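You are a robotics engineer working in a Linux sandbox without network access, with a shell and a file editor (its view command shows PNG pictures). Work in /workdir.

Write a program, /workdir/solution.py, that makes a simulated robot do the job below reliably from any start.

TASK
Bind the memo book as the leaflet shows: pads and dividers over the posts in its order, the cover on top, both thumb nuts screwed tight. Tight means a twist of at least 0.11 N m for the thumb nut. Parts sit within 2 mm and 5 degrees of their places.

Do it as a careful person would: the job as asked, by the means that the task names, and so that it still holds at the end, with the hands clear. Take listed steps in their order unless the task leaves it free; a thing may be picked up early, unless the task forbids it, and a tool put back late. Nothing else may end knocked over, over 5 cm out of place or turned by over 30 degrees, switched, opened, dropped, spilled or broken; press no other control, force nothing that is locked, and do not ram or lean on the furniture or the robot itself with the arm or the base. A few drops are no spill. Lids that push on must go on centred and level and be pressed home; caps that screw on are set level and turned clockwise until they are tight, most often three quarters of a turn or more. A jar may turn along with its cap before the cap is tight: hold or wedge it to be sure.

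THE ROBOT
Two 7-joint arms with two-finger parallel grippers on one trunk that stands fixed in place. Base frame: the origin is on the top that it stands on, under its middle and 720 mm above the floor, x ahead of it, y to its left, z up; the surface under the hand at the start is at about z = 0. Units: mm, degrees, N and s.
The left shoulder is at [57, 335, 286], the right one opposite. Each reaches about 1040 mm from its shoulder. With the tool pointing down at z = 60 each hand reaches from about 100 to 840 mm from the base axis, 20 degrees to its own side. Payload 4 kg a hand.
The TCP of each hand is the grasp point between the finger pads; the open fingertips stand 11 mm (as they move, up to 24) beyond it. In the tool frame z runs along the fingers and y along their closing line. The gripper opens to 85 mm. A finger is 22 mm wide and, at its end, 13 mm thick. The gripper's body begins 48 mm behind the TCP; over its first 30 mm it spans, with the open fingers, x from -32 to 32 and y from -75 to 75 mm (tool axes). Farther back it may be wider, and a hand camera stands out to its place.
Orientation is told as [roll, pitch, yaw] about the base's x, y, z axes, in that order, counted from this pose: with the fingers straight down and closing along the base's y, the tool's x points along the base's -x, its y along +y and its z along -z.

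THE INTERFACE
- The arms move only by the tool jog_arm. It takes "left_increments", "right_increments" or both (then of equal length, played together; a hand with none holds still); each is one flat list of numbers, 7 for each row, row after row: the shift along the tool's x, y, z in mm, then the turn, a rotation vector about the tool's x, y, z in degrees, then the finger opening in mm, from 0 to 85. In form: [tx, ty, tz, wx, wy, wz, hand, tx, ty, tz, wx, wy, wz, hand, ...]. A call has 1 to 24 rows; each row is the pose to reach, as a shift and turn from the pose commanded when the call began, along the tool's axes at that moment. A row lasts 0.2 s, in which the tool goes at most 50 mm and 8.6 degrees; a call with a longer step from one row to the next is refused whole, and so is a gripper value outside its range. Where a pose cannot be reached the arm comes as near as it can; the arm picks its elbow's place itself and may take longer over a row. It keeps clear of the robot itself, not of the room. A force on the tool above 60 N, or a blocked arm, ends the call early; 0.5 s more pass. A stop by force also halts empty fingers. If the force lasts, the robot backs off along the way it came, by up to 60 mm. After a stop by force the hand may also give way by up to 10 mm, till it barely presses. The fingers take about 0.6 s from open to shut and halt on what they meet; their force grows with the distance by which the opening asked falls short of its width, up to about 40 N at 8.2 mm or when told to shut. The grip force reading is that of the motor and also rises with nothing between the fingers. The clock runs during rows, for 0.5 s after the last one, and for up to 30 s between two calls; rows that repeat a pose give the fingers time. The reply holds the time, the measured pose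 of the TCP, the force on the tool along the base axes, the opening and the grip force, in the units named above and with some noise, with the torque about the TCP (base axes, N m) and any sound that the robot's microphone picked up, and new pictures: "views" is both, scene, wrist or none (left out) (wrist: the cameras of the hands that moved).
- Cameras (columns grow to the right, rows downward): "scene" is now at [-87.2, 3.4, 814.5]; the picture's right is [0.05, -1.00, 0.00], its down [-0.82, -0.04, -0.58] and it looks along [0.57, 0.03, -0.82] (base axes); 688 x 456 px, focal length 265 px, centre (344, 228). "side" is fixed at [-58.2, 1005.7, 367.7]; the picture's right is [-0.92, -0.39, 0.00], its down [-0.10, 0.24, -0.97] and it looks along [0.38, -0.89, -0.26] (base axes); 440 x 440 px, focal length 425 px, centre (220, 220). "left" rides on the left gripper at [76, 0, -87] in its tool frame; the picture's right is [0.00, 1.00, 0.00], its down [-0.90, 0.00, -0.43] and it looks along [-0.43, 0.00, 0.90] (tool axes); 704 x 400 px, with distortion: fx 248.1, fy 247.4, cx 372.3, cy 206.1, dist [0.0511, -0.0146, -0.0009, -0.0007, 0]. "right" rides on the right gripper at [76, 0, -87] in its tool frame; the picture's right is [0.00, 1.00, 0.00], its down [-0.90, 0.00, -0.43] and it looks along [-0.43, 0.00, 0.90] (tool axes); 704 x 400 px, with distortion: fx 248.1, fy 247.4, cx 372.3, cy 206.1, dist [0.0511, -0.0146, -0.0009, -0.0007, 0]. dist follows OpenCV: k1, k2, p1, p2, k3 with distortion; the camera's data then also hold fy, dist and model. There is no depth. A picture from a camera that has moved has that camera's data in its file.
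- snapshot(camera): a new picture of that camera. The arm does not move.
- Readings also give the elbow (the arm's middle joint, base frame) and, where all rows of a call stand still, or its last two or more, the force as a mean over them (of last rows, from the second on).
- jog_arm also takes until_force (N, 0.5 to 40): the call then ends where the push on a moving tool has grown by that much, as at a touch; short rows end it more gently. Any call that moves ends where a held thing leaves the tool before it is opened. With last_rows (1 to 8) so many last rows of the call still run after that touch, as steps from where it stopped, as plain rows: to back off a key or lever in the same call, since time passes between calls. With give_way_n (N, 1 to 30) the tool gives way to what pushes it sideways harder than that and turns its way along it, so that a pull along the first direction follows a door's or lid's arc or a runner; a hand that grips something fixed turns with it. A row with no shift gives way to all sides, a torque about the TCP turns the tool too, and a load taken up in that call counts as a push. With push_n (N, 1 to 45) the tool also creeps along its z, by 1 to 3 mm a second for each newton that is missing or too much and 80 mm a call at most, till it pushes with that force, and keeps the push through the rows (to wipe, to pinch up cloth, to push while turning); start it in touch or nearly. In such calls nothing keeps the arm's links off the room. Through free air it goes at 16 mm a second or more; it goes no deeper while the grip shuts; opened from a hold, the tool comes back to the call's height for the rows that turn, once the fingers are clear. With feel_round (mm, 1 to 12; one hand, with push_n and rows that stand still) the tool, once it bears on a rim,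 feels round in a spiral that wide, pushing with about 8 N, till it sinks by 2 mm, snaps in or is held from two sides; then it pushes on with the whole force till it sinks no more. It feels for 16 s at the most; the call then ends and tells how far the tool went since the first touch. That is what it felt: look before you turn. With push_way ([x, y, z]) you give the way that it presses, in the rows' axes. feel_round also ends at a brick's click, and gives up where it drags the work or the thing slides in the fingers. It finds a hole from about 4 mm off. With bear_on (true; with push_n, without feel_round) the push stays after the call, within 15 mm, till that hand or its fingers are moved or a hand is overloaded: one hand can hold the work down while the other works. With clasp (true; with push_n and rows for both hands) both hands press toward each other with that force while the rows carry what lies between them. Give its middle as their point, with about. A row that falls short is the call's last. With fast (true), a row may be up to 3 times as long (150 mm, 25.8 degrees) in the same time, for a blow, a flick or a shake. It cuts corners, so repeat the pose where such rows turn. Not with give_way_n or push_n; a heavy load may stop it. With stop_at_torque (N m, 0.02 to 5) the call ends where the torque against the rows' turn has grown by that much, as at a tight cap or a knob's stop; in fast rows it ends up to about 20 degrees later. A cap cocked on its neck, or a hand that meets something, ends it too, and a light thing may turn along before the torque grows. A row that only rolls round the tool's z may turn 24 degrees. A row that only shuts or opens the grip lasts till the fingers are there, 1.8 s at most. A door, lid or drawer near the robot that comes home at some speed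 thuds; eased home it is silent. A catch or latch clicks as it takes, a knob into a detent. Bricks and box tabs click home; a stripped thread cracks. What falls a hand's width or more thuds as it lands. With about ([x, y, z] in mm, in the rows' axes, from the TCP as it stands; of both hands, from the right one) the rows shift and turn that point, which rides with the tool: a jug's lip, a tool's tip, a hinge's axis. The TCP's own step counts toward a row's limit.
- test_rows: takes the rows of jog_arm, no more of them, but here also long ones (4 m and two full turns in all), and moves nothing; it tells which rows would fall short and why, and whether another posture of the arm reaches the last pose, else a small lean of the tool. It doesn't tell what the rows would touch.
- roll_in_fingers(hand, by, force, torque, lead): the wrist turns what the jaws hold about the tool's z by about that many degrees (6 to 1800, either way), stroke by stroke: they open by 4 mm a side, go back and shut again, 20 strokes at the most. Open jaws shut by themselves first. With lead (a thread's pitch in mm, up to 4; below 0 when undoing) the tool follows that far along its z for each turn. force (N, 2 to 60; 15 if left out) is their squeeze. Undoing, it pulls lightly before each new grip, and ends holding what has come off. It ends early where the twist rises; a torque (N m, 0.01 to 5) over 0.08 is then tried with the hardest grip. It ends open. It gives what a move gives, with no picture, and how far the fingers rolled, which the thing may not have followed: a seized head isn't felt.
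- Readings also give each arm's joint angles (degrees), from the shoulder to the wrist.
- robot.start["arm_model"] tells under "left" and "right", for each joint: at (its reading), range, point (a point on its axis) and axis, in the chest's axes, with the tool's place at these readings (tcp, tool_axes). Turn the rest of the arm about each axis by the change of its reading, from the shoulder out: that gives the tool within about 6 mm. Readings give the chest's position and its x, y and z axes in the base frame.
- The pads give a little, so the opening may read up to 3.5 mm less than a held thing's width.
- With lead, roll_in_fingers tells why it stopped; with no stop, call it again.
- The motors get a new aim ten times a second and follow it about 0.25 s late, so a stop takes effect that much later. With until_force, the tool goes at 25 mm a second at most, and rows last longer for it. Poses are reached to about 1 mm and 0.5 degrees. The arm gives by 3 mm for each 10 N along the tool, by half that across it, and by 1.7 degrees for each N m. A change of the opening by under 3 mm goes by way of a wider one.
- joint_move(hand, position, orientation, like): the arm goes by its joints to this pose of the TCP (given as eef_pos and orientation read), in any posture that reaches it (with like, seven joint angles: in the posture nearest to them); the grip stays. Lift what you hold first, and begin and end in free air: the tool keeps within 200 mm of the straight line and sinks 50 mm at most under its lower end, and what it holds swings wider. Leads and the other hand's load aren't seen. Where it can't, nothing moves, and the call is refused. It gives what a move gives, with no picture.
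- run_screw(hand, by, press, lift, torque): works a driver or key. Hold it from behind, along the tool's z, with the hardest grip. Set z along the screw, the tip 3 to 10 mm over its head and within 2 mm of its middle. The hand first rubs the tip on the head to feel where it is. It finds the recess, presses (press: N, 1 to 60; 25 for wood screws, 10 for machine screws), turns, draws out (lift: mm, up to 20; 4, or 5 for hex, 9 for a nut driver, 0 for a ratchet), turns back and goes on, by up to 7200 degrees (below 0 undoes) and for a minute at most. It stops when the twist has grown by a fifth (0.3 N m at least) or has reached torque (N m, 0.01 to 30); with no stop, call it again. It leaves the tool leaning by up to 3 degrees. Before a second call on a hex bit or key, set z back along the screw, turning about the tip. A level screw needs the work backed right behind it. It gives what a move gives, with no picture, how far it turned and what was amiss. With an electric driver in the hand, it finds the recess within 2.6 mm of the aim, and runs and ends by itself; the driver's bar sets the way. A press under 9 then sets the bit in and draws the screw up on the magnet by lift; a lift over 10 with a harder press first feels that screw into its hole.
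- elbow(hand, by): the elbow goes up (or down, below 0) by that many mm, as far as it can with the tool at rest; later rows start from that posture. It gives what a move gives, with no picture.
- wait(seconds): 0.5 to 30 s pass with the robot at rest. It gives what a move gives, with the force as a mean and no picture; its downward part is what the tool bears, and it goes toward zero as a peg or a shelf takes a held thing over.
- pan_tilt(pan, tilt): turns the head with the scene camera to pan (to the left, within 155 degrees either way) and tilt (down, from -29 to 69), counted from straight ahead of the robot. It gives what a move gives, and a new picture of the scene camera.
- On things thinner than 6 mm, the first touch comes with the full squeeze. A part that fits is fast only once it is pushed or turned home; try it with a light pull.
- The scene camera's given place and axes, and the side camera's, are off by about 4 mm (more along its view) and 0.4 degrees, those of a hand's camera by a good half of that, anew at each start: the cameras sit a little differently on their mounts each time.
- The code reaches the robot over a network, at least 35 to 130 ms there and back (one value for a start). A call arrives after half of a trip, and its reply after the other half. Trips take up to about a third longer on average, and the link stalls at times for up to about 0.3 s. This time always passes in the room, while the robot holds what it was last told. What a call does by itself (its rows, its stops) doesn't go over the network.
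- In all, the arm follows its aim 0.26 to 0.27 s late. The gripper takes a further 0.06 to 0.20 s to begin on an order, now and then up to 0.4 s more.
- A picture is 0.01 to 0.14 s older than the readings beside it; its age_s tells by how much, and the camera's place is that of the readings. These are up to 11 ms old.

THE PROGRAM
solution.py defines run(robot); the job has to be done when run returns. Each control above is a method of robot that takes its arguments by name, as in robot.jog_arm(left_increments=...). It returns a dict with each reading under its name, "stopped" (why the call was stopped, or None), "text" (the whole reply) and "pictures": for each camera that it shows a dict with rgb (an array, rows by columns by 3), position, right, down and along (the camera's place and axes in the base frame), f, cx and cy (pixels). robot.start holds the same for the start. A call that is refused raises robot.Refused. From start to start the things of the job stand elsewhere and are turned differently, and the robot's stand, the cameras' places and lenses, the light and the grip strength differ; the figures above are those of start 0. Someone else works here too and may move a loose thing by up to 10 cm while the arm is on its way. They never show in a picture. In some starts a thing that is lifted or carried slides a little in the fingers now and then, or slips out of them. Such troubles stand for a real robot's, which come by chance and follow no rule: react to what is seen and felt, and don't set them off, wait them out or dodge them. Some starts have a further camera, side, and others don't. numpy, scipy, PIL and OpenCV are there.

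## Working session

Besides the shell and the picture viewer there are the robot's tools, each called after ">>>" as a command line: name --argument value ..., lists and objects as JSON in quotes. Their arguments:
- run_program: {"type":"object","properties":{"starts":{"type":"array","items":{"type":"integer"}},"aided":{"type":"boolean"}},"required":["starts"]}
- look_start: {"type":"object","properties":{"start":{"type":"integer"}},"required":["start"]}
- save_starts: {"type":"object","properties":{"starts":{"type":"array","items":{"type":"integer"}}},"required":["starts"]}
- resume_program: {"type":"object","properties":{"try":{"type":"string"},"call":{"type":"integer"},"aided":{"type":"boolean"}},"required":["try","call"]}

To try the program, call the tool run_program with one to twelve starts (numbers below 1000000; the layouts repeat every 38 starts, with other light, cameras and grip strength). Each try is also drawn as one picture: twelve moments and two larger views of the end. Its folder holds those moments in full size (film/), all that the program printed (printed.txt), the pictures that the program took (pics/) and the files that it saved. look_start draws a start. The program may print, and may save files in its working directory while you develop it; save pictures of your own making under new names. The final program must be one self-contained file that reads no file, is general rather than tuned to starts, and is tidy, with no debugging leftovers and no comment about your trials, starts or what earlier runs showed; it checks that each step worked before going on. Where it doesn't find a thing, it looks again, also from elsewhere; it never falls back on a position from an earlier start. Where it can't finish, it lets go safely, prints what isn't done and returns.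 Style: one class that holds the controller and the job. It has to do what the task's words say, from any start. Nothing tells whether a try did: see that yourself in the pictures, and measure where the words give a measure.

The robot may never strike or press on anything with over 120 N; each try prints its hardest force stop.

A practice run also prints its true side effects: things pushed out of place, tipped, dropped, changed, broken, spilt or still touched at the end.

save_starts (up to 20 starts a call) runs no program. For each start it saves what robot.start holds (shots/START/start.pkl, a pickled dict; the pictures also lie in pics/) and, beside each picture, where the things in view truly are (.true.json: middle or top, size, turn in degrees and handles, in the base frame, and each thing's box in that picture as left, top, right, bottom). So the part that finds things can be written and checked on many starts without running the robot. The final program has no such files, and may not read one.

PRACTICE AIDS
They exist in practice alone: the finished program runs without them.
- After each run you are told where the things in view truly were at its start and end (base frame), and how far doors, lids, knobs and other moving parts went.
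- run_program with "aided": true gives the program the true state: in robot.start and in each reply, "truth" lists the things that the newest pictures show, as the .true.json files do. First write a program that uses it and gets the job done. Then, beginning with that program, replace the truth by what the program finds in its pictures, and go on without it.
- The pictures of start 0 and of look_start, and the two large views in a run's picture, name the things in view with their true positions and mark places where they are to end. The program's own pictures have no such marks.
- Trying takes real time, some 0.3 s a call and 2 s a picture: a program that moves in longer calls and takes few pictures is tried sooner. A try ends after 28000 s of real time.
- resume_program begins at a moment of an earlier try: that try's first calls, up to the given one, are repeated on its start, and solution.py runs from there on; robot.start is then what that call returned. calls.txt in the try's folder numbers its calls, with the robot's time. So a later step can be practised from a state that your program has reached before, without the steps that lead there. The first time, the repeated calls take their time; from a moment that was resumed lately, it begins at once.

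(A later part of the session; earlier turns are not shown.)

>>> run_program --starts '[266,267,268,270,272,273,275,276]' --aided true

```text
start 266: the program ran to its end; ended at 1152 s after 422 calls; force stops 0; side effects: none; picture: runs/031_start266/film.png
truly, at the start (base frame, mm): punched note pad middle [440.0, 332.0, 23.0], turned -179.0 degrees; tab divider middle [366.0, 386.0, 19.0], turned -85.0 degrees; punched note pad middle [331.0, -238.0, 20.0], turned 175.0 degrees; tab divider middle [384.0, -243.0, 19.0], turned -90.0 degrees; punched note pad middle [195.0, 306.0, 4.0], turned -45.0 degrees; tab divider middle [209.0, -242.0, 19.0], turned -90.0 degrees; punched note pad middle [499.0, -284.0, 22.0], turned -144.0 degrees; front cover middle [491.0, 471.0, 13.0], turned -176.0 degrees; thumb nut middle [221.0, -42.0, 8.0], turned 26.0 degrees; thumb nut middle [413.0, 179.0, 8.0], turned 20.0 degrees; page rest middle [409.0, 396.0, 9.0], turned -86.0 degrees; leaflet middle [604.0, 53.0, 118.0], turned -89.0 degrees; nut board middle [400.0, 80.0, 8.0], turned -90.0 degrees; page rest middle [339.0, -236.0, 9.0], turned -90.0 degrees; back cover middle [290.0, 80.0, 31.0], turned -90.0 degrees
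truly, at the end (base frame, mm): punched note pad middle [289.0, 79.0, 12.0], turned -89.0 degrees; tab divider middle [290.0, 73.0, 17.0], turned -89.0 degrees; punched note pad middle [289.0, 80.0, 22.0], turned -89.0 degrees; tab divider middle [290.0, 73.0, 27.0], turned -89.0 degrees; punched note pad middle [289.0, 79.0, 32.0], turned -89.0 degrees; tab divider middle [289.0, 73.0, 37.0], turned -89.0 degrees; punched note pad middle [290.0, 80.0, 42.0], turned -89.0 degrees; front cover middle [290.0, 79.0, 47.0], turned -89.0 degrees; thumb nut middle [307.0, 120.0, 56.0], turned -109.0 degrees; thumb nut middle [308.0, 40.0, 56.0], turned 109.0 degrees; page rest middle [339.0, -236.0, 9.0], turned -90.0 degrees; page rest middle [409.0, 396.0, 9.0], turned -86.0 degrees; pen end knob middle [300.0, 625.0, 19.0], turned -90.0 degrees; beehive bead middle [250.0, 625.0, 22.0], turned -90.0 degrees; bead board middle [300.0, 650.0, 10.0], turned -90.0 degrees; round bead middle [350.0, 675.0, 19.0], turned -90.0 degrees
The book is bound in the leaflet's order, and both nuts took 0.16 N m.

start 267: the program ran to its end; ended at 1325 s after 510 calls; force stops 0; side effects: none; picture: runs/031_start267/film.png
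truly, at the start (base frame, mm): punched note pad middle [172.0, 442.0, 15.0], turned 128.0 degrees; tab divider middle [257.0, 347.0, 19.0], turned -82.0 degrees; punched note pad middle [162.0, 28.0, 4.0], turned 83.0 degrees; tab divider middle [347.0, -280.0, 19.0], turned -84.0 degrees; punched note pad middle [328.0, 176.0, 4.0], turned 32.0 degrees; tab divider middle [174.0, -298.0, 19.0], turned -84.0 degrees; punched note pad middle [235.0, -383.0, 4.0], turned -169.0 degrees; front cover middle [441.0, 405.0, 14.0], turned -171.0 degrees; thumb nut middle [371.0, -103.0, 8.0], turned -70.0 degrees; thumb nut middle [296.0, -92.0, 8.0], turned -66.0 degrees; leaflet middle [607.0, 30.0, 118.0], turned -90.0 degrees; page rest middle [303.0, -278.0, 9.0], turned -84.0 degrees; page rest middle [300.0, 360.0, 9.0], turned -82.0 degrees; nut board middle [400.0, 30.0, 8.0], turned -90.0 degrees; bead pattern card middle [584.0, 640.0, 128.0], turned -90.0 degrees; back cover middle [290.0, 30.0, 31.0], turned -90.0 degrees
truly, at the end (base frame, mm): punched note pad middle [290.0, 30.0, 12.0], turned -90.0 degrees; tab divider middle [290.0, 23.0, 17.0], turned -89.0 degrees; punched note pad middle [290.0, 31.0, 22.0], turned -89.0 degrees; tab divider middle [290.0, 23.0, 27.0], turned -89.0 degrees; punched note pad middle [290.0, 31.0, 32.0], turned -89.0 degrees; tab divider middle [290.0, 24.0, 37.0], turned -89.0 degrees; punched note pad middle [290.0, 30.0, 42.0], turned -89.0 degrees; front cover middle [290.0, 30.0, 47.0], turned -89.0 degrees; thumb nut middle [308.0, -10.0, 56.0], turned -64.0 degrees; thumb nut middle [307.0, 70.0, 56.0], turned 140.0 degrees; page rest middle [300.0, 360.0, 9.0], turned -82.0 degrees; page rest middle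 [303.0, -278.0, 9.0], turned -84.0 degrees; pen end knob middle [300.0, 575.0, 19.0], turned -90.0 degrees; beehive bead middle [250.0, 575.0, 22.0], turned -90.0 degrees; round bead middle [350.0, 625.0, 19.0], turned -90.0 degrees; bead board middle [300.0, 600.0, 10.0], turned -90.0 degrees
The book is bound in the leaflet's order, and both nuts took 0.16 N m.

start 268: the program ran to its end; ended at 1185 s after 451 calls; force stops 0; side effects: none; picture: runs/031_start268/film.png
truly, at the start (base frame, mm): punched note pad middle [310.0, 289.0, 18.0], turned 101.0 degrees; tab divider middle [235.0, 215.0, 19.0], turned -95.0 degrees; punched note pad middle [241.0, -279.0, 4.0], turned -41.0 degrees; tab divider middle [435.0, -467.0, 19.0], turned -102.0 degrees; punched note pad middle [79.0, 181.0, 7.0], turned 117.0 degrees; tab divider middle [265.0, -431.0, 19.0], turned -102.0 degrees; punched note pad middle [265.0, -518.0, 14.0], turned 5.0 degrees; front cover middle [475.0, 265.0, 5.0], turned -66.0 degrees; thumb nut middle [627.0, 132.0, 8.0], turned -147.0 degrees; thumb nut middle [356.0, 26.0, 8.0], turned 111.0 degrees; leaflet middle [607.0, -120.0, 118.0], turned -90.0 degrees; nut board middle [400.0, -120.0, 8.0], turned -90.0 degrees; page rest middle [394.0, -452.0, 9.0], turned -102.0 degrees; back cover middle [290.0, -120.0, 31.0], turned -90.0 degrees; page rest middle [279.0, 218.0, 9.0], turned -95.0 degrees
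truly, at the end (base frame, mm): punched note pad middle [290.0, -119.0, 12.0], turned -89.0 degrees; tab divider middle [290.0, -126.0, 17.0], turned -89.0 degrees; punched note pad middle [290.0, -119.0, 22.0], turned -89.0 degrees; tab divider middle [290.0, -126.0, 27.0], turned -89.0 degrees; punched note pad middle [290.0, -119.0, 32.0], turned -89.0 degrees; tab divider middle [290.0, -126.0, 37.0], turned -89.0 degrees; punched note pad middle [290.0, -119.0, 42.0], turned -89.0 degrees; front cover middle [290.0, -119.0, 47.0], turned -89.0 degrees; thumb nut middle [309.0, -159.0, 56.0], turned -85.0 degrees; thumb nut middle [308.0, -79.0, 56.0], turned -80.0 degrees; page rest middle [394.0, -452.0, 9.0], turned -102.0 degrees; pen end knob middle [300.0, 425.0, 19.0], turned -90.0 degrees; page rest middle [279.0, 218.0, 9.0], turned -95.0 degrees; beehive bead middle [250.0, 425.0, 22.0], turned -90.0 degrees; bead board middle [300.0, 450.0, 10.0], turned -90.0 degrees; round bead middle [250.0, 475.0, 19.0], turned -90.0 degrees
The book is bound in the leaflet's order, and both nuts took 0.16 N m.

start 270: the program ran to its end; ended at 1212 s after 446 calls; force stops 0; side effects: none; picture: runs/031_start270/film.png
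truly, at the start (base frame, mm): punched note pad middle [153.0, -70.0, 4.0], turned 153.0 degrees; tab divider middle [215.0, 103.0, 19.0], turned -93.0 degrees; punched note pad middle [241.0, -400.0, 4.0], turned -178.0 degrees; tab divider middle [400.0, -551.0, 19.0], turned -98.0 degrees; punched note pad middle [54.0, 144.0, 8.0], turned 129.0 degrees; tab divider middle [228.0, -525.0, 19.0], turned -98.0 degrees; punched note pad middle [393.0, -356.0, 4.0], turned 46.0 degrees; front cover middle [446.0, 122.0, 12.0], turned -83.0 degrees; thumb nut middle [192.0, -162.0, 8.0], turned -97.0 degrees; thumb nut middle [289.0, -101.0, 8.0], turned 51.0 degrees; leaflet middle [607.0, -220.0, 118.0], turned -90.0 degrees; page rest middle [358.0, -538.0, 9.0], turned -98.0 degrees; nut board middle [400.0, -220.0, 8.0], turned -90.0 degrees; back cover middle [290.0, -220.0, 31.0], turned -90.0 degrees; page rest middle [259.0, 108.0, 9.0], turned -93.0 degrees
truly, at the end (base frame, mm): punched note pad middle [289.0, -220.0, 12.0], turned -90.0 degrees; tab divider middle [290.0, -226.0, 17.0], turned -90.0 degrees; punched note pad middle [290.0, -220.0, 22.0], turned -90.0 degrees; tab divider middle [290.0, -227.0, 27.0], turned -90.0 degrees; punched note pad middle [290.0, -220.0, 32.0], turned -89.0 degrees; tab divider middle [289.0, -226.0, 37.0], turned -90.0 degrees; punched note pad middle [290.0, -220.0, 42.0], turned -90.0 degrees; front cover middle [290.0, -220.0, 47.0], turned -90.0 degrees; thumb nut middle [308.0, -260.0, 56.0], turned 3.0 degrees; thumb nut middle [307.0, -180.0, 56.0], turned 58.0 degrees; round bead middle [350.0, 375.0, 19.0], turned -90.0 degrees; pen end knob middle [300.0, 325.0, 19.0], turned -90.0 degrees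; spacer bead middle [300.0, 375.0, 16.0], turned -90.0 degrees; bead board middle [300.0, 350.0, 10.0], turned -90.0 degrees; beehive bead middle [250.0, 325.0, 22.0], turned -90.0 degrees; bead pattern card middle [584.0, 390.0, 128.0], turned -90.0 degrees
The book is bound in the leaflet's order, and both nuts took 0.16 N m.

start 272: the program ran to its end; ended at 1250 s after 472 calls; force stops 0; side effects: none; picture: runs/031_start272/film.png
truly, at the start (base frame, mm): punched note pad middle [373.0, 464.0, 23.0], turned -87.0 degrees; tab divider middle [326.0, 496.0, 19.0], turned -91.0 degrees; punched note pad middle [263.0, 45.0, 6.0], turned 29.0 degrees; tab divider middle [357.0, -145.0, 19.0], turned -82.0 degrees; punched note pad middle [169.0, 363.0, 4.0], turned -90.0 degrees; tab divider middle [185.0, -170.0, 19.0], turned -82.0 degrees; punched note pad middle [170.0, -161.0, 24.0], turned 136.0 degrees; front cover middle [508.0, 536.0, 18.0], turned 99.0 degrees; thumb nut middle [318.0, 312.0, 8.0], turned -141.0 degrees; thumb nut middle [163.0, 146.0, 8.0], turned 53.0 degrees; page rest middle [370.0, 502.0, 9.0], turned -91.0 degrees; leaflet middle [607.0, 180.0, 118.0], turned -90.0 degrees; nut board middle [400.0, 180.0, 8.0], turned -90.0 degrees; back cover middle [290.0, 180.0, 31.0], turned -90.0 degrees; pen end knob middle [300.0, 725.0, 19.0], turned -90.0 degrees; bead pattern card middle [583.0, 790.0, 128.0], turned -90.0 degrees
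truly, at the end (base frame, mm): punched note pad middle [291.0, 180.0, 12.0], turned -89.0 degrees; tab divider middle [291.0, 173.0, 17.0], turned -89.0 degrees; punched note pad middle [290.0, 180.0, 22.0], turned -89.0 degrees; tab divider middle [290.0, 172.0, 27.0], turned -89.0 degrees; punched note pad middle [291.0, 179.0, 32.0], turned -89.0 degrees; tab divider middle [291.0, 172.0, 37.0], turned -89.0 degrees; punched note pad middle [290.0, 179.0, 42.0], turned -89.0 degrees; front cover middle [291.0, 180.0, 47.0], turned -89.0 degrees; thumb nut middle [308.0, 140.0, 56.0], turned -11.0 degrees; thumb nut middle [308.0, 220.0, 56.0], turned 70.0 degrees; page rest middle [370.0, 502.0, 9.0], turned -91.0 degrees; beehive bead middle [250.0, 725.0, 22.0], turned -90.0 degrees; pen end knob middle [300.0, 725.0, 19.0], turned -90.0 degrees; page rest middle [313.0, -145.0, 9.0], turned -82.0 degrees; bead board middle [300.0, 750.0, 10.0], turned -90.0 degrees; round bead middle [250.0, 775.0, 19.0], turned -90.0 degrees
The book is bound in the leaflet's order, and both nuts took 0.16 N m.

start 273: the program ran to its end; ended at 1192 s after 441 calls; force stops 0; side effects: none; picture: runs/031_start273/film.png
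truly, at the start (base frame, mm): punched note pad middle [287.0, 358.0, 24.0], turned -169.0 degrees; tab divider middle [261.0, 395.0, 19.0], turned -94.0 degrees; punched note pad middle [179.0, 18.0, 4.0], turned -131.0 degrees; tab divider middle [337.0, -274.0, 19.0], turned -93.0 degrees; punched note pad middle [313.0, 227.0, 4.0], turned -179.0 degrees; tab divider middle [163.0, -266.0, 19.0], turned -93.0 degrees; punched note pad middle [293.0, -301.0, 24.0], turned -3.0 degrees; front cover middle [459.0, 476.0, 13.0], turned -137.0 degrees; thumb nut middle [433.0, -37.0, 8.0], turned -59.0 degrees; thumb nut middle [378.0, -61.0, 8.0], turned -126.0 degrees; nut board middle [400.0, 80.0, 8.0], turned -90.0 degrees; back cover middle [290.0, 80.0, 31.0], turned -90.0 degrees; page rest middle [305.0, 398.0, 9.0], turned -94.0 degrees; leaflet middle [607.0, 80.0, 118.0], turned -90.0 degrees; page rest middle [294.0, -266.0, 9.0], turned -93.0 degrees
truly, at the end (base frame, mm): punched note pad middle [289.0, 80.0, 12.0], turned -89.0 degrees; tab divider middle [290.0, 73.0, 17.0], turned -89.0 degrees; punched note pad middle [290.0, 80.0, 22.0], turned -89.0 degrees; tab divider middle [290.0, 74.0, 27.0], turned -89.0 degrees; punched note pad middle [290.0, 80.0, 32.0], turned -89.0 degrees; tab divider middle [290.0, 74.0, 37.0], turned -90.0 degrees; punched note pad middle [290.0, 80.0, 42.0], turned -89.0 degrees; front cover middle [289.0, 80.0, 47.0], turned -90.0 degrees; thumb nut middle [308.0, 40.0, 56.0], turned 39.0 degrees; thumb nut middle [307.0, 120.0, 56.0], turned 19.0 degrees; page rest middle [305.0, 398.0, 9.0], turned -94.0 degrees; page rest middle [294.0, -266.0, 9.0], turned -93.0 degrees; pen end knob middle [300.0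, 625.0, 19.0], turned -90.0 degrees; beehive bead middle [250.0, 625.0, 22.0], turned -90.0 degrees; bead board middle [300.0, 650.0, 10.0], turned -90.0 degrees; bead pattern card middle [583.0, 690.0, 128.0], turned -90.0 degrees
The book is bound in the leaflet's order, and both nuts took 0.16 N m.

start 275: the program ran to its end; ended at 1188 s after 428 calls; force stops 0; side effects: none; picture: runs/031_start275/film.png
truly, at the start (base frame, mm): punched note pad middle [447.0, 341.0, 18.0], turned 11.0 degrees; tab divider middle [260.0, 298.0, 19.0], turned -100.0 degrees; punched note pad middle [476.0, -373.0, 23.0], turned 37.0 degrees; tab divider middle [439.0, -317.0, 19.0], turned -91.0 degrees; punched note pad middle [218.0, 394.0, 16.0], turned 35.0 degrees; tab divider middle [265.0, -316.0, 19.0], turned -90.0 degrees; punched note pad middle [253.0, -283.0, 24.0], turned 121.0 degrees; front cover middle [215.0, 225.0, 15.0], turned -177.0 degrees; thumb nut middle [411.0, -121.0, 8.0], turned -86.0 degrees; thumb nut middle [381.0, 115.0, 8.0], turned -116.0 degrees; page rest middle [395.0, -311.0, 9.0], turned -90.0 degrees; page rest middle [304.0, 296.0, 9.0], turned -100.0 degrees; nut board middle [400.0, -20.0, 8.0], turned -90.0 degrees; leaflet middle [607.0, -20.0, 118.0], turned -90.0 degrees; back cover middle [290.0, -20.0, 31.0], turned -90.0 degrees; pen end knob middle [300.0, 525.0, 19.0], turned -90.0 degrees
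truly, at the end (base frame, mm): punched note pad middle [289.0, -20.0, 12.0], turned -90.0 degrees; tab divider middle [289.0, -27.0, 17.0], turned -90.0 degrees; punched note pad middle [289.0, -20.0, 22.0], turned -90.0 degrees; tab divider middle [289.0, -27.0, 27.0], turned -90.0 degrees; punched note pad middle [289.0, -20.0, 32.0], turned -90.0 degrees; tab divider middle [266.0, -306.0, 19.0], turned -90.0 degrees; punched note pad middle [232.0, -159.0, 4.0], turned 118.0 degrees; front cover middle [230.0, 160.0, 2.0], turned -177.0 degrees; thumb nut middle [411.0, -121.0, 8.0], turned -86.0 degrees; thumb nut middle [381.0, 115.0, 8.0], turned -116.0 degrees; page rest middle [395.0, -311.0, 9.0], turned -90.0 degrees; page rest middle [304.0, 296.0, 9.0], turned -100.0 degrees; pen end knob middle [300.0, 525.0, 19.0], turned -90.0 degrees; beehive bead middle [250.0, 525.0, 22.0], turned -90.0 degrees; round bead middle [350.0, 575.0, 19.0], turned -90.0 degrees; bead board middle [300.0, 550.0, 10.0], turned -90.0 degrees
Not done: the purple divider could not be put on. Still to be bound or tightened: blue pad, purple divider, front cover, thumb nut, thumb nut.

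start 276: the program ran to its end; ended at 1221 s after 444 calls; force stops 0; side effects: none; picture: runs/031_start276/film.png
truly, at the start (base frame, mm): punched note pad middle [397.0, 349.0, 20.0], turned -15.0 degrees; tab divider middle [277.0, 319.0, 19.0], turned -96.0 degrees; punched note pad middle [155.0, -82.0, 4.0], turned -10.0 degrees; tab divider middle [345.0, -365.0, 19.0], turned -108.0 degrees; punched note pad middle [195.0, 405.0, 18.0], turned -84.0 degrees; tab divider middle [180.0, -310.0, 19.0], turned -108.0 degrees; punched note pad middle [383.0, -423.0, 23.0], turned -22.0 degrees; front cover middle [525.0, 306.0, 5.0], turned 32.0 degrees; thumb nut middle [154.0, -7.0, 8.0], turned 39.0 degrees; thumb nut middle [377.0, 87.0, 8.0], turned 104.0 degrees; page rest middle [321.0, 321.0, 9.0], turned -96.0 degrees; leaflet middle [600.0, 11.0, 118.0], turned -92.0 degrees; nut board middle [400.0, -20.0, 8.0], turned -90.0 degrees; back cover middle [290.0, -20.0, 31.0], turned -90.0 degrees; bead pattern card middle [583.0, 590.0, 128.0], turned -90.0 degrees; pen end knob middle [300.0, 525.0, 19.0], turned -90.0 degrees
truly, at the end (base frame, mm): punched note pad middle [290.0, -20.0, 12.0], turned -89.0 degrees; tab divider middle [290.0, -27.0, 17.0], turned -89.0 degrees; punched note pad middle [290.0, -20.0, 22.0], turned -89.0 degrees; tab divider middle [290.0, -26.0, 27.0], turned -89.0 degrees; punched note pad middle [290.0, -19.0, 32.0], turned -89.0 degrees; tab divider middle [290.0, -26.0, 37.0], turned -89.0 degrees; punched note pad middle [290.0, -20.0, 42.0], turned -89.0 degrees; front cover middle [290.0, -20.0, 47.0], turned -89.0 degrees; thumb nut middle [308.0, 21.0, 56.0], turned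 -79.0 degrees; thumb nut middle [308.0, -59.0, 56.0], turned -165.0 degrees; page rest middle [321.0, 321.0, 9.0], turned -96.0 degrees; page rest middle [306.0, -345.0, 9.0], turned -108.0 degrees; pen end knob middle [300.0, 525.0, 19.0], turned -90.0 degrees; beehive bead middle [250.0, 525.0, 22.0], turned -90.0 degrees; round bead middle [350.0, 575.0, 19.0], turned -90.0 degrees; bead board middle [300.0, 550.0, 10.0], turned -90.0 degrees
truly, parts that move: window handle turns from 0 (shut) to 90 (open) degrees: 0 at the start, 0 to 0 on the way, 0 at the end
The book is bound in the leaflet's order, and both nuts took 0.16 N m.
```

```bash
cd /workdir; grep -v '=travel' runs/031_start275/log.txt | awk '/bring purple/,0' | cut -c1-235 | sed -n '18,62p'; grep -c '=travel' runs/031_start275/log.txt; grep -h '!' runs/031_*/log.txt | grep -v 'roll_in\|joint_move' | cut -c1-150 | head -20
```

```text
 632.6   next move[purple(264.5,-309.9,18.8 y-90 t0.3) s0.96 book=True ['l0.9', 'l2.1', 'r6.5', 'r6.6'] grasp[l<264.5,-307.1,34.8 y90 t10> c0.9 u-3 p10 r-0 o69 b6.6]] 6.4s
 632.6   pick move[purple(264.5,-309.9,18.8 y-90 t0.3) s0.96 book=True ['l0.9', 'l2.1', 'r6.5', 'r6.6'] grasp[l<264.5,-307.1,34.8 y90 t10> c0.9 u-3 p10 r-0 o69 b6.6]]
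 647.1     fit purple(264.3,-310.1,19.1 y-90 t0.1) s0.93  err[0.2 0.4 0.1]y-0t0
 647.1    =still_there purple(264.5,-310.0,18.8 y-90 t0.3) s0.96 view -> True  err[ 0.4  0.5 -0.2]y-0t0
 658.5    =creep left <264.5,-307.2,34.8 y90 t10> 3.5 10 -> True <263.3,-307.4,35.3 y90 t10> F[-0.1  0.6 -0.9] w69.2
 659.6    =reach_down left <264.5,-307.2,34.8 y90 t10> 69.0 -> True <264.1,-308.3,35.4 y89 t10> F[0.  0.1 0.1] w69.2
 661.6    =set_opening left 47.0 -> True <264.2,-308.4,35.6 y89 t10> F[0.3 0.7 2.2] w55.8
 664.3    =creep left <264.2,-308.4,67.6 y89 t10> 15 0 -> True <264.0,-307.4,67.9 y89 t10> F[-0.5  0.2 -0.4] w55.8
 665.8    =still_held -> True grip[-1.2  0.  16.7] p10.1 r-0.1 fit0.87 err[-0.4  0.5  0.2]y-0t0
 665.8   =pick -> True 
 665.8   thread
 668.3    ! jog_arm stopped in row 7 (left hand): the held thing left the tool; the commanded pose is now the measured one  
 668.3    =still_held -> False <283.4,-111.2,100.2 y90 t11> F[ 0.3  0.9 -0.2] w47.2
 668.3    lies_bound left purple
 670.2      fit purple(288.8,-20.3,35.8 y-90 t0.8) s0.00  err[-0.2  0.2  8.8]y0t1
 674.0      fit purple(289.3,-20.3,35.3 y-90 t1.5) s0.00  err[0.4 0.2 8.3]y0t2
 680.9      fit purple(289.0,-20.3,35.8 y-90 t0.7) s0.00  err[0.  0.2 8.8]y-0t1
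 680.9    =lies_bound -> False 
 680.9   =thread -> False 
 680.9   search purple
 685.6    =take_in 2items [ 283.4 -113.1    0. ] 220 -> None blue(231.5,-158.8,4.5 y118 t1.1)s0.97 err[-0.5  0.2  0.5]y0t1 purple(266.1,-299.2,19.3 y-90 t0.4)s0.96 err[0.2 0.3 0.3]y0t0 nut(409.8,-121.0,7.6 y-0 t0.0)s0.91 err[-1.2  0.  
 685.6   next move[purple(266.1,-299.2,19.3 y-90 t0.4) s0.96 book=True ['l0.8', 'l1.8', 'r5.7', 'r6.0'] grasp[l<266.0,-283.2,35.0 y90 t0> c0.8 u-16 p0 r-0 o69 b2.9]] 8.4s
 704.0   =take_in 2items [ 266.1 -299.2   19.3] 160 -> None blue(231.5,-159.0,4.5 y119 t0.9)s0.81 err[-0.5  0.   0.5]y1t1 purple(266.3,-299.1,19.3 y-90 t0.2)s0.97 err[0.3 0.4 0.3]y0t0
 704.0   next move[purple(266.3,-299.1,19.3 y-90 t0.2) s0.97 book=True ['l0.5', 'l2.0', 'r5.7', 'r6.0'] grasp[l<266.2,-283.1,35.0 y90 t0> c0.5 u-16 p0 r-0 o69 b2.9]] 8.1s
 704.0   pick move[purple(266.3,-299.1,19.3 y-90 t0.2) s0.97 book=True ['l0.5', 'l2.0', 'r5.7', 'r6.0'] grasp[l<266.2,-283.1,35.0 y90 t0> c0.5 u-16 p0 r-0 o69 b2.9]]
 724.0     fit purple(266.4,-299.3,19.5 y-90 t0.5) s0.93  err[0.5 0.2 0.4]y0t0
 724.0    =still_there purple(266.3,-299.3,19.3 y-90 t0.2) s0.97 view -> True  err[0.4 0.2 0.3]y0t0
 724.0   =pick -> False 
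 724.0   next move[purple(266.3,-299.3,19.3 y-90 t0.2) s0.97 book=True ['l1.0', 'l1.6', 'r5.7', 'r6.0'] grasp[l<266.2,-283.3,35.0 y90 t0> c1.0 u-16 p-0 r-0 o69 b2.9]] 6.7s
 744.6   =take_in 2items [ 266.3 -299.3   19.3] 160 -> None blue(231.7,-159.3,4.5 y118 t0.5)s0.80 err[-0.3 -0.3  0.5]y0t0 purple(266.3,-299.2,19.1 y-90 t0.4)s0.96 err[0.4 0.3 0.1]y0t0
 744.6   next move[purple(266.3,-299.2,19.1 y-90 t0.4) s0.96 book=True ['l0.5', 'l2.0', 'r5.7', 'r6.0'] grasp[l<266.2,-283.2,35.0 y90 t0> c0.5 u-16 p-0 r-0 o69 b2.9]] 6.8s
 744.6   pick move[purple(266.3,-299.2,19.1 y-90 t0.4) s0.96 book=True ['l0.5', 'l2.0', 'r5.7', 'r6.0'] grasp[l<266.2,-283.2,35.0 y90 t0> c0.5 u-16 p-0 r-0 o69 b2.9]]
 765.4     fit purple(266.7,-299.3,19.2 y-90 t0.5) s0.94  err[0.7 0.2 0.2]y0t1
 765.4    =still_there purple(266.4,-299.3,19.1 y-90 t0.3) s0.96 view -> True  err[0.5 0.2 0.1]y0t0
 765.4   =pick -> False 
 765.4   next move[purple(266.4,-299.3,19.1 y-90 t0.3) s0.96 book=True ['l1.0', 'l1.6', 'r5.7', 'r6.0'] grasp[l<266.3,-283.3,35.0 y90 t0> c1.0 u-16 p-0 r0 o69 b2.9]] 7.4s
 787.4   =take_in 2items [ 266.4 -299.3   19.1] 160 -> None blue(231.7,-158.5,3.9 y118 t1.5)s0.82 err[-0.3  0.5 -0.1]y0t1 purple(266.3,-299.1,19.2 y-90 t0.4)s0.97 err[0.3 0.4 0.2]y0t0
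 787.4   next move[purple(266.3,-299.1,19.2 y-90 t0.4) s0.97 book=True ['l0.5', 'l2.0', 'r5.7', 'r6.0'] grasp[l<266.2,-283.1,35.0 y90 t0> c0.5 u-16 p0 r-0 o69 b2.9]] 6.1s
 787.4   pick move[purple(266.3,-299.1,19.2 y-90 t0.4) s0.97 book=True ['l0.5', 'l2.0', 'r5.7', 'r6.0'] grasp[l<266.2,-283.1,35.0 y90 t0> c0.5 u-16 p0 r-0 o69 b2.9]]
 807.2     fit purple(266.6,-299.3,19.1 y-90 t0.8) s0.94  err[0.7 0.2 0.1]y0t1
 807.2    =still_there purple(266.4,-299.2,19.2 y-90 t0.3) s0.97 view -> True  err[0.4 0.3 0.1]y0t0
 807.2   =pick -> False 
 807.2   next move[purple(266.4,-299.2,19.2 y-90 t0.3) s0.97 book=True ['l1.0', 'l1.6', 'r5.7', 'r6.0'] grasp[l<266.3,-283.2,35.0 y90 t0> c1.0 u-16 p-0 r0 o69 b2.9]] 5.9s
 826.2   =take_in 2items [ 266.4 -299.2   19.2] 160 -> None blue(231.7,-159.2,4.2 y118 t1.1)s0.80 err[-0.3 -0.2  0.2]y0t1 purple(266.3,-299.2,19.6 y-90 t0.2)s0.97 err[0.3 0.3 0.6]y0t0
 826.2   next move[purple(266.3,-299.2,19.6 y-90 t0.2) s0.97 book=True ['l0.5', 'l2.0', 'r5.7', 'r6.0'] grasp[l<266.2,-283.2,35.0 y90 t0> c0.5 u-16 p-0 r-0 o69 b2.9]] 5.1s
27
 181.9    ! jog_arm stopped in row 8 (left hand): the held thing left the tool; the commanded pose is now the measured one  
 668.3    ! jog_arm stopped in row 7 (left hand): the held thing left the tool; the commanded pose is now the measured one  
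```

```bash
cd /workdir; awk '$1>=703 && $1<=766' runs/031_start275/log.txt | cut -c1-300; grep -c 'pick -> False' runs/031_*/log.txt; awk '$1>=1000' runs/031_start275/log.txt | grep -E 'travel|disagree' | cut -c1-200 | tail -5
```

```text
 704.0   =take_in 2items [ 266.1 -299.2   19.3] 160 -> None blue(231.5,-159.0,4.5 y119 t0.9)s0.81 err[-0.5  0.   0.5]y1t1 purple(266.3,-299.1,19.3 y-90 t0.2)s0.97 err[0.3 0.4 0.3]y0t0
 704.0   next move[purple(266.3,-299.1,19.3 y-90 t0.2) s0.97 book=True ['l0.5', 'l2.0', 'r5.7', 'r6.0'] grasp[l<266.2,-283.1,35.0 y90 t0> c0.5 u-16 p0 r-0 o69 b2.9]] 8.1s
 704.0   pick move[purple(266.3,-299.1,19.3 y-90 t0.2) s0.97 book=True ['l0.5', 'l2.0', 'r5.7', 'r6.0'] grasp[l<266.2,-283.1,35.0 y90 t0> c0.5 u-16 p0 r-0 o69 b2.9]]
 704.0    =travel left <266.2,-283.1,109.0 y90 t0> -> False <323.1,-262.2,116.7 y90 t15> F[-0.6  0.5 -0.5] w85.4 q[62. 46. -2. 74. -8. 46. 32.]
 724.0     fit purple(266.4,-299.3,19.5 y-90 t0.5) s0.93  err[0.5 0.2 0.4]y0t0
 724.0    =still_there purple(266.3,-299.3,19.3 y-90 t0.2) s0.97 view -> True  err[0.4 0.2 0.3]y0t0
 724.0    =travel left <266.2,-283.3,109.0 y90 t0> -> False <270.3,-279.4,108.5 y-90 t10> F[-0.4  0.3 -0.5] w85.4 q[  86.   54.   39.   69.  -43.   63. -133.]
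 724.0   =pick -> False 
 724.0   next move[purple(266.3,-299.3,19.3 y-90 t0.2) s0.97 book=True ['l1.0', 'l1.6', 'r5.7', 'r6.0'] grasp[l<266.2,-283.3,35.0 y90 t0> c1.0 u-16 p-0 r-0 o69 b2.9]] 6.7s
 744.6   =take_in 2items [ 266.3 -299.3   19.3] 160 -> None blue(231.7,-159.3,4.5 y118 t0.5)s0.80 err[-0.3 -0.3  0.5]y0t0 purple(266.3,-299.2,19.1 y-90 t0.4)s0.96 err[0.4 0.3 0.1]y0t0
 744.6   next move[purple(266.3,-299.2,19.1 y-90 t0.4) s0.96 book=True ['l0.5', 'l2.0', 'r5.7', 'r6.0'] grasp[l<266.2,-283.2,35.0 y90 t0> c0.5 u-16 p-0 r-0 o69 b2.9]] 6.8s
 744.6   pick move[purple(266.3,-299.2,19.1 y-90 t0.4) s0.96 book=True ['l0.5', 'l2.0', 'r5.7', 'r6.0'] grasp[l<266.2,-283.2,35.0 y90 t0> c0.5 u-16 p-0 r-0 o69 b2.9]]
 758.6    =travel left <266.2,-283.2,109.0 y90 t0> -> False <213.5,-261.8,116.3 y90 t15> F[ 0.6  0.2 -0.2] w85.4 q[68. 42. -8. 84.  2. 40. 14.]
 765.4     fit purple(266.7,-299.3,19.2 y-90 t0.5) s0.94  err[0.7 0.2 0.2]y0t1
 765.4    =still_there purple(266.4,-299.3,19.1 y-90 t0.3) s0.96 view -> True  err[0.5 0.2 0.1]y0t0
 765.4    =travel left <266.3,-283.3,109.0 y90 t0> -> False <271.5,-281.7,106.2 y-90 t10> F[ 0.8  0.1 -0.2] w85.4 q[  84.   53.   34.   69.  -39.   61. -136.]
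 765.4   =pick -> False 
 765.4   next move[purple(266.4,-299.3,19.1 y-90 t0.3) s0.96 book=True ['l1.0', 'l1.6', 'r5.7', 'r6.0'] grasp[l<266.3,-283.3,35.0 y90 t0> c1.0 u-16 p-0 r0 o69 b2.9]] 7.4s
runs/031_start266/log.txt:0
runs/031_start267/log.txt:2
runs/031_start268/log.txt:0
runs/031_start270/log.txt:1
runs/031_start272/log.txt:0
runs/031_start273/log.txt:0
runs/031_start275/log.txt:13
runs/031_start276/log.txt:0
1093.0    =travel left <266.2,-283.3,109.0 y90 t0> -> False <272.1,-280.9,105.7 y-89 t10> F[-0.6  0.4  0.4] w85.4 q[  84.   53.   34.   69.  -38.   61. -136.]
1128.5    =travel left <266.2,-283.2,109.0 y90 t0> -> False <212.2,-266.8,119.1 y90 t15> F[-0.3 -0.4 -0.3] w85.4 q[70. 42. -7. 83.  1. 41. 15.]
1135.4    =travel left <266.3,-283.2,109.0 y90 t0> -> False <271.3,-279.2,107.0 y-90 t10> F[ 0.7 -0.1 -1. ] w85.4 q[  84.   53.   35.   69.  -39.   62. -135.]
1171.5    =travel left <266.2,-283.2,109.0 y90 t0> -> False <208.5,-265.9,117.4 y90 t15> F[-1.3 -0.6  0.9] w85.4 q[70. 42. -7. 84.  2. 40. 14.]
1178.4    =travel left <266.2,-283.2,109.0 y90 t0> -> False <269.7,-279.8,104.1 y-90 t10> F[-0.3 -0.7  0.3] w85.4 q[  85.   53.   36.   69.  -40.   61. -134.]
```

```bash
cd /workdir; export OMP_NUM_THREADS=1 OPENBLAS_NUM_THREADS=1; cat dev/t33.py | head -40
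```

```text
exec(open('/workdir/dev/world.py').read())
def setq(b,hand,q):
    P=arm_state(b.arms[hand],np.array(q,float))[0]
    b.state={**b.state,f'{hand}_joint angles':list(q),f'{hand}_eef_pos':P[:3,3],f'{hand}_orientation':Rotation.from_matrix(P[:3,:3]@TOOL_DOWN).as_euler('xyz',degrees=True)}
def why(self, hand, poses, body):
    arm, joints, room = self.arms[hand], self.joints(hand), self.room()
    c=clearance(poses, body, room)
    if c < min(9.0, clearance([poses[0], poses[-1]], body, room) - 1): print('  room',round(c),np.argmin([clearance(poses,body,[s]) for s in room])); return False
    least, straightest, spheres = min(2.5, joint_room(arm, joints) - 0.3), min(14, joints[3] - 2), []
    for i,pose in enumerate(poses):
        joints = follow(arm, joints, pose)
        if joint_room(arm, joints) < least or joints[3] < straightest: print('  joints',i,len(poses),joints.round()); return False
        spheres.append(arm_spheres(arm, joints))
    other = arm_spheres(self.arms[OTHER[hand]], self.joints(OTHER[hand]))
    print('  links',[ (round(clearance([STILL], np.vstack([each[:LINK_SPHERES] for each in part]), self.tall_things())),round(sphere_gap(np.vstack(part), other) - 5)) for part in (spheres[:1], spheres)],joints.round())
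    return False
if sys.argv[0].endswith('t33.py'):
    views,worlds=load_trace('025_start227'); w=min(worlds,key=lambda w:abs(w['t']-721)); b=binder(w); b.place_book(b.book)
    setq(b,'left',[-37,69,103,133,-48,93,-159]); print(_t(b.pose('left')),upright_posture(b.arms['left'],b.pose('left')))
    MemoBinder.rehearse=why
    list(b.ways('left',tool_pose((290,157.7,98.6),-91,8),96,hand_spheres(58)))
    views,worlds=load_trace('025_start204'); w=min(worlds,key=lambda w:abs(w['t']-680)); b=binder(w); b.place_book(b.book)
    print(b.joints('right'),upright_posture(b.arms['right'],b.pose('right')))
    list(b.ways('right',tool_pose((117,-633,116),-49),105,hand_spheres(85)))
```

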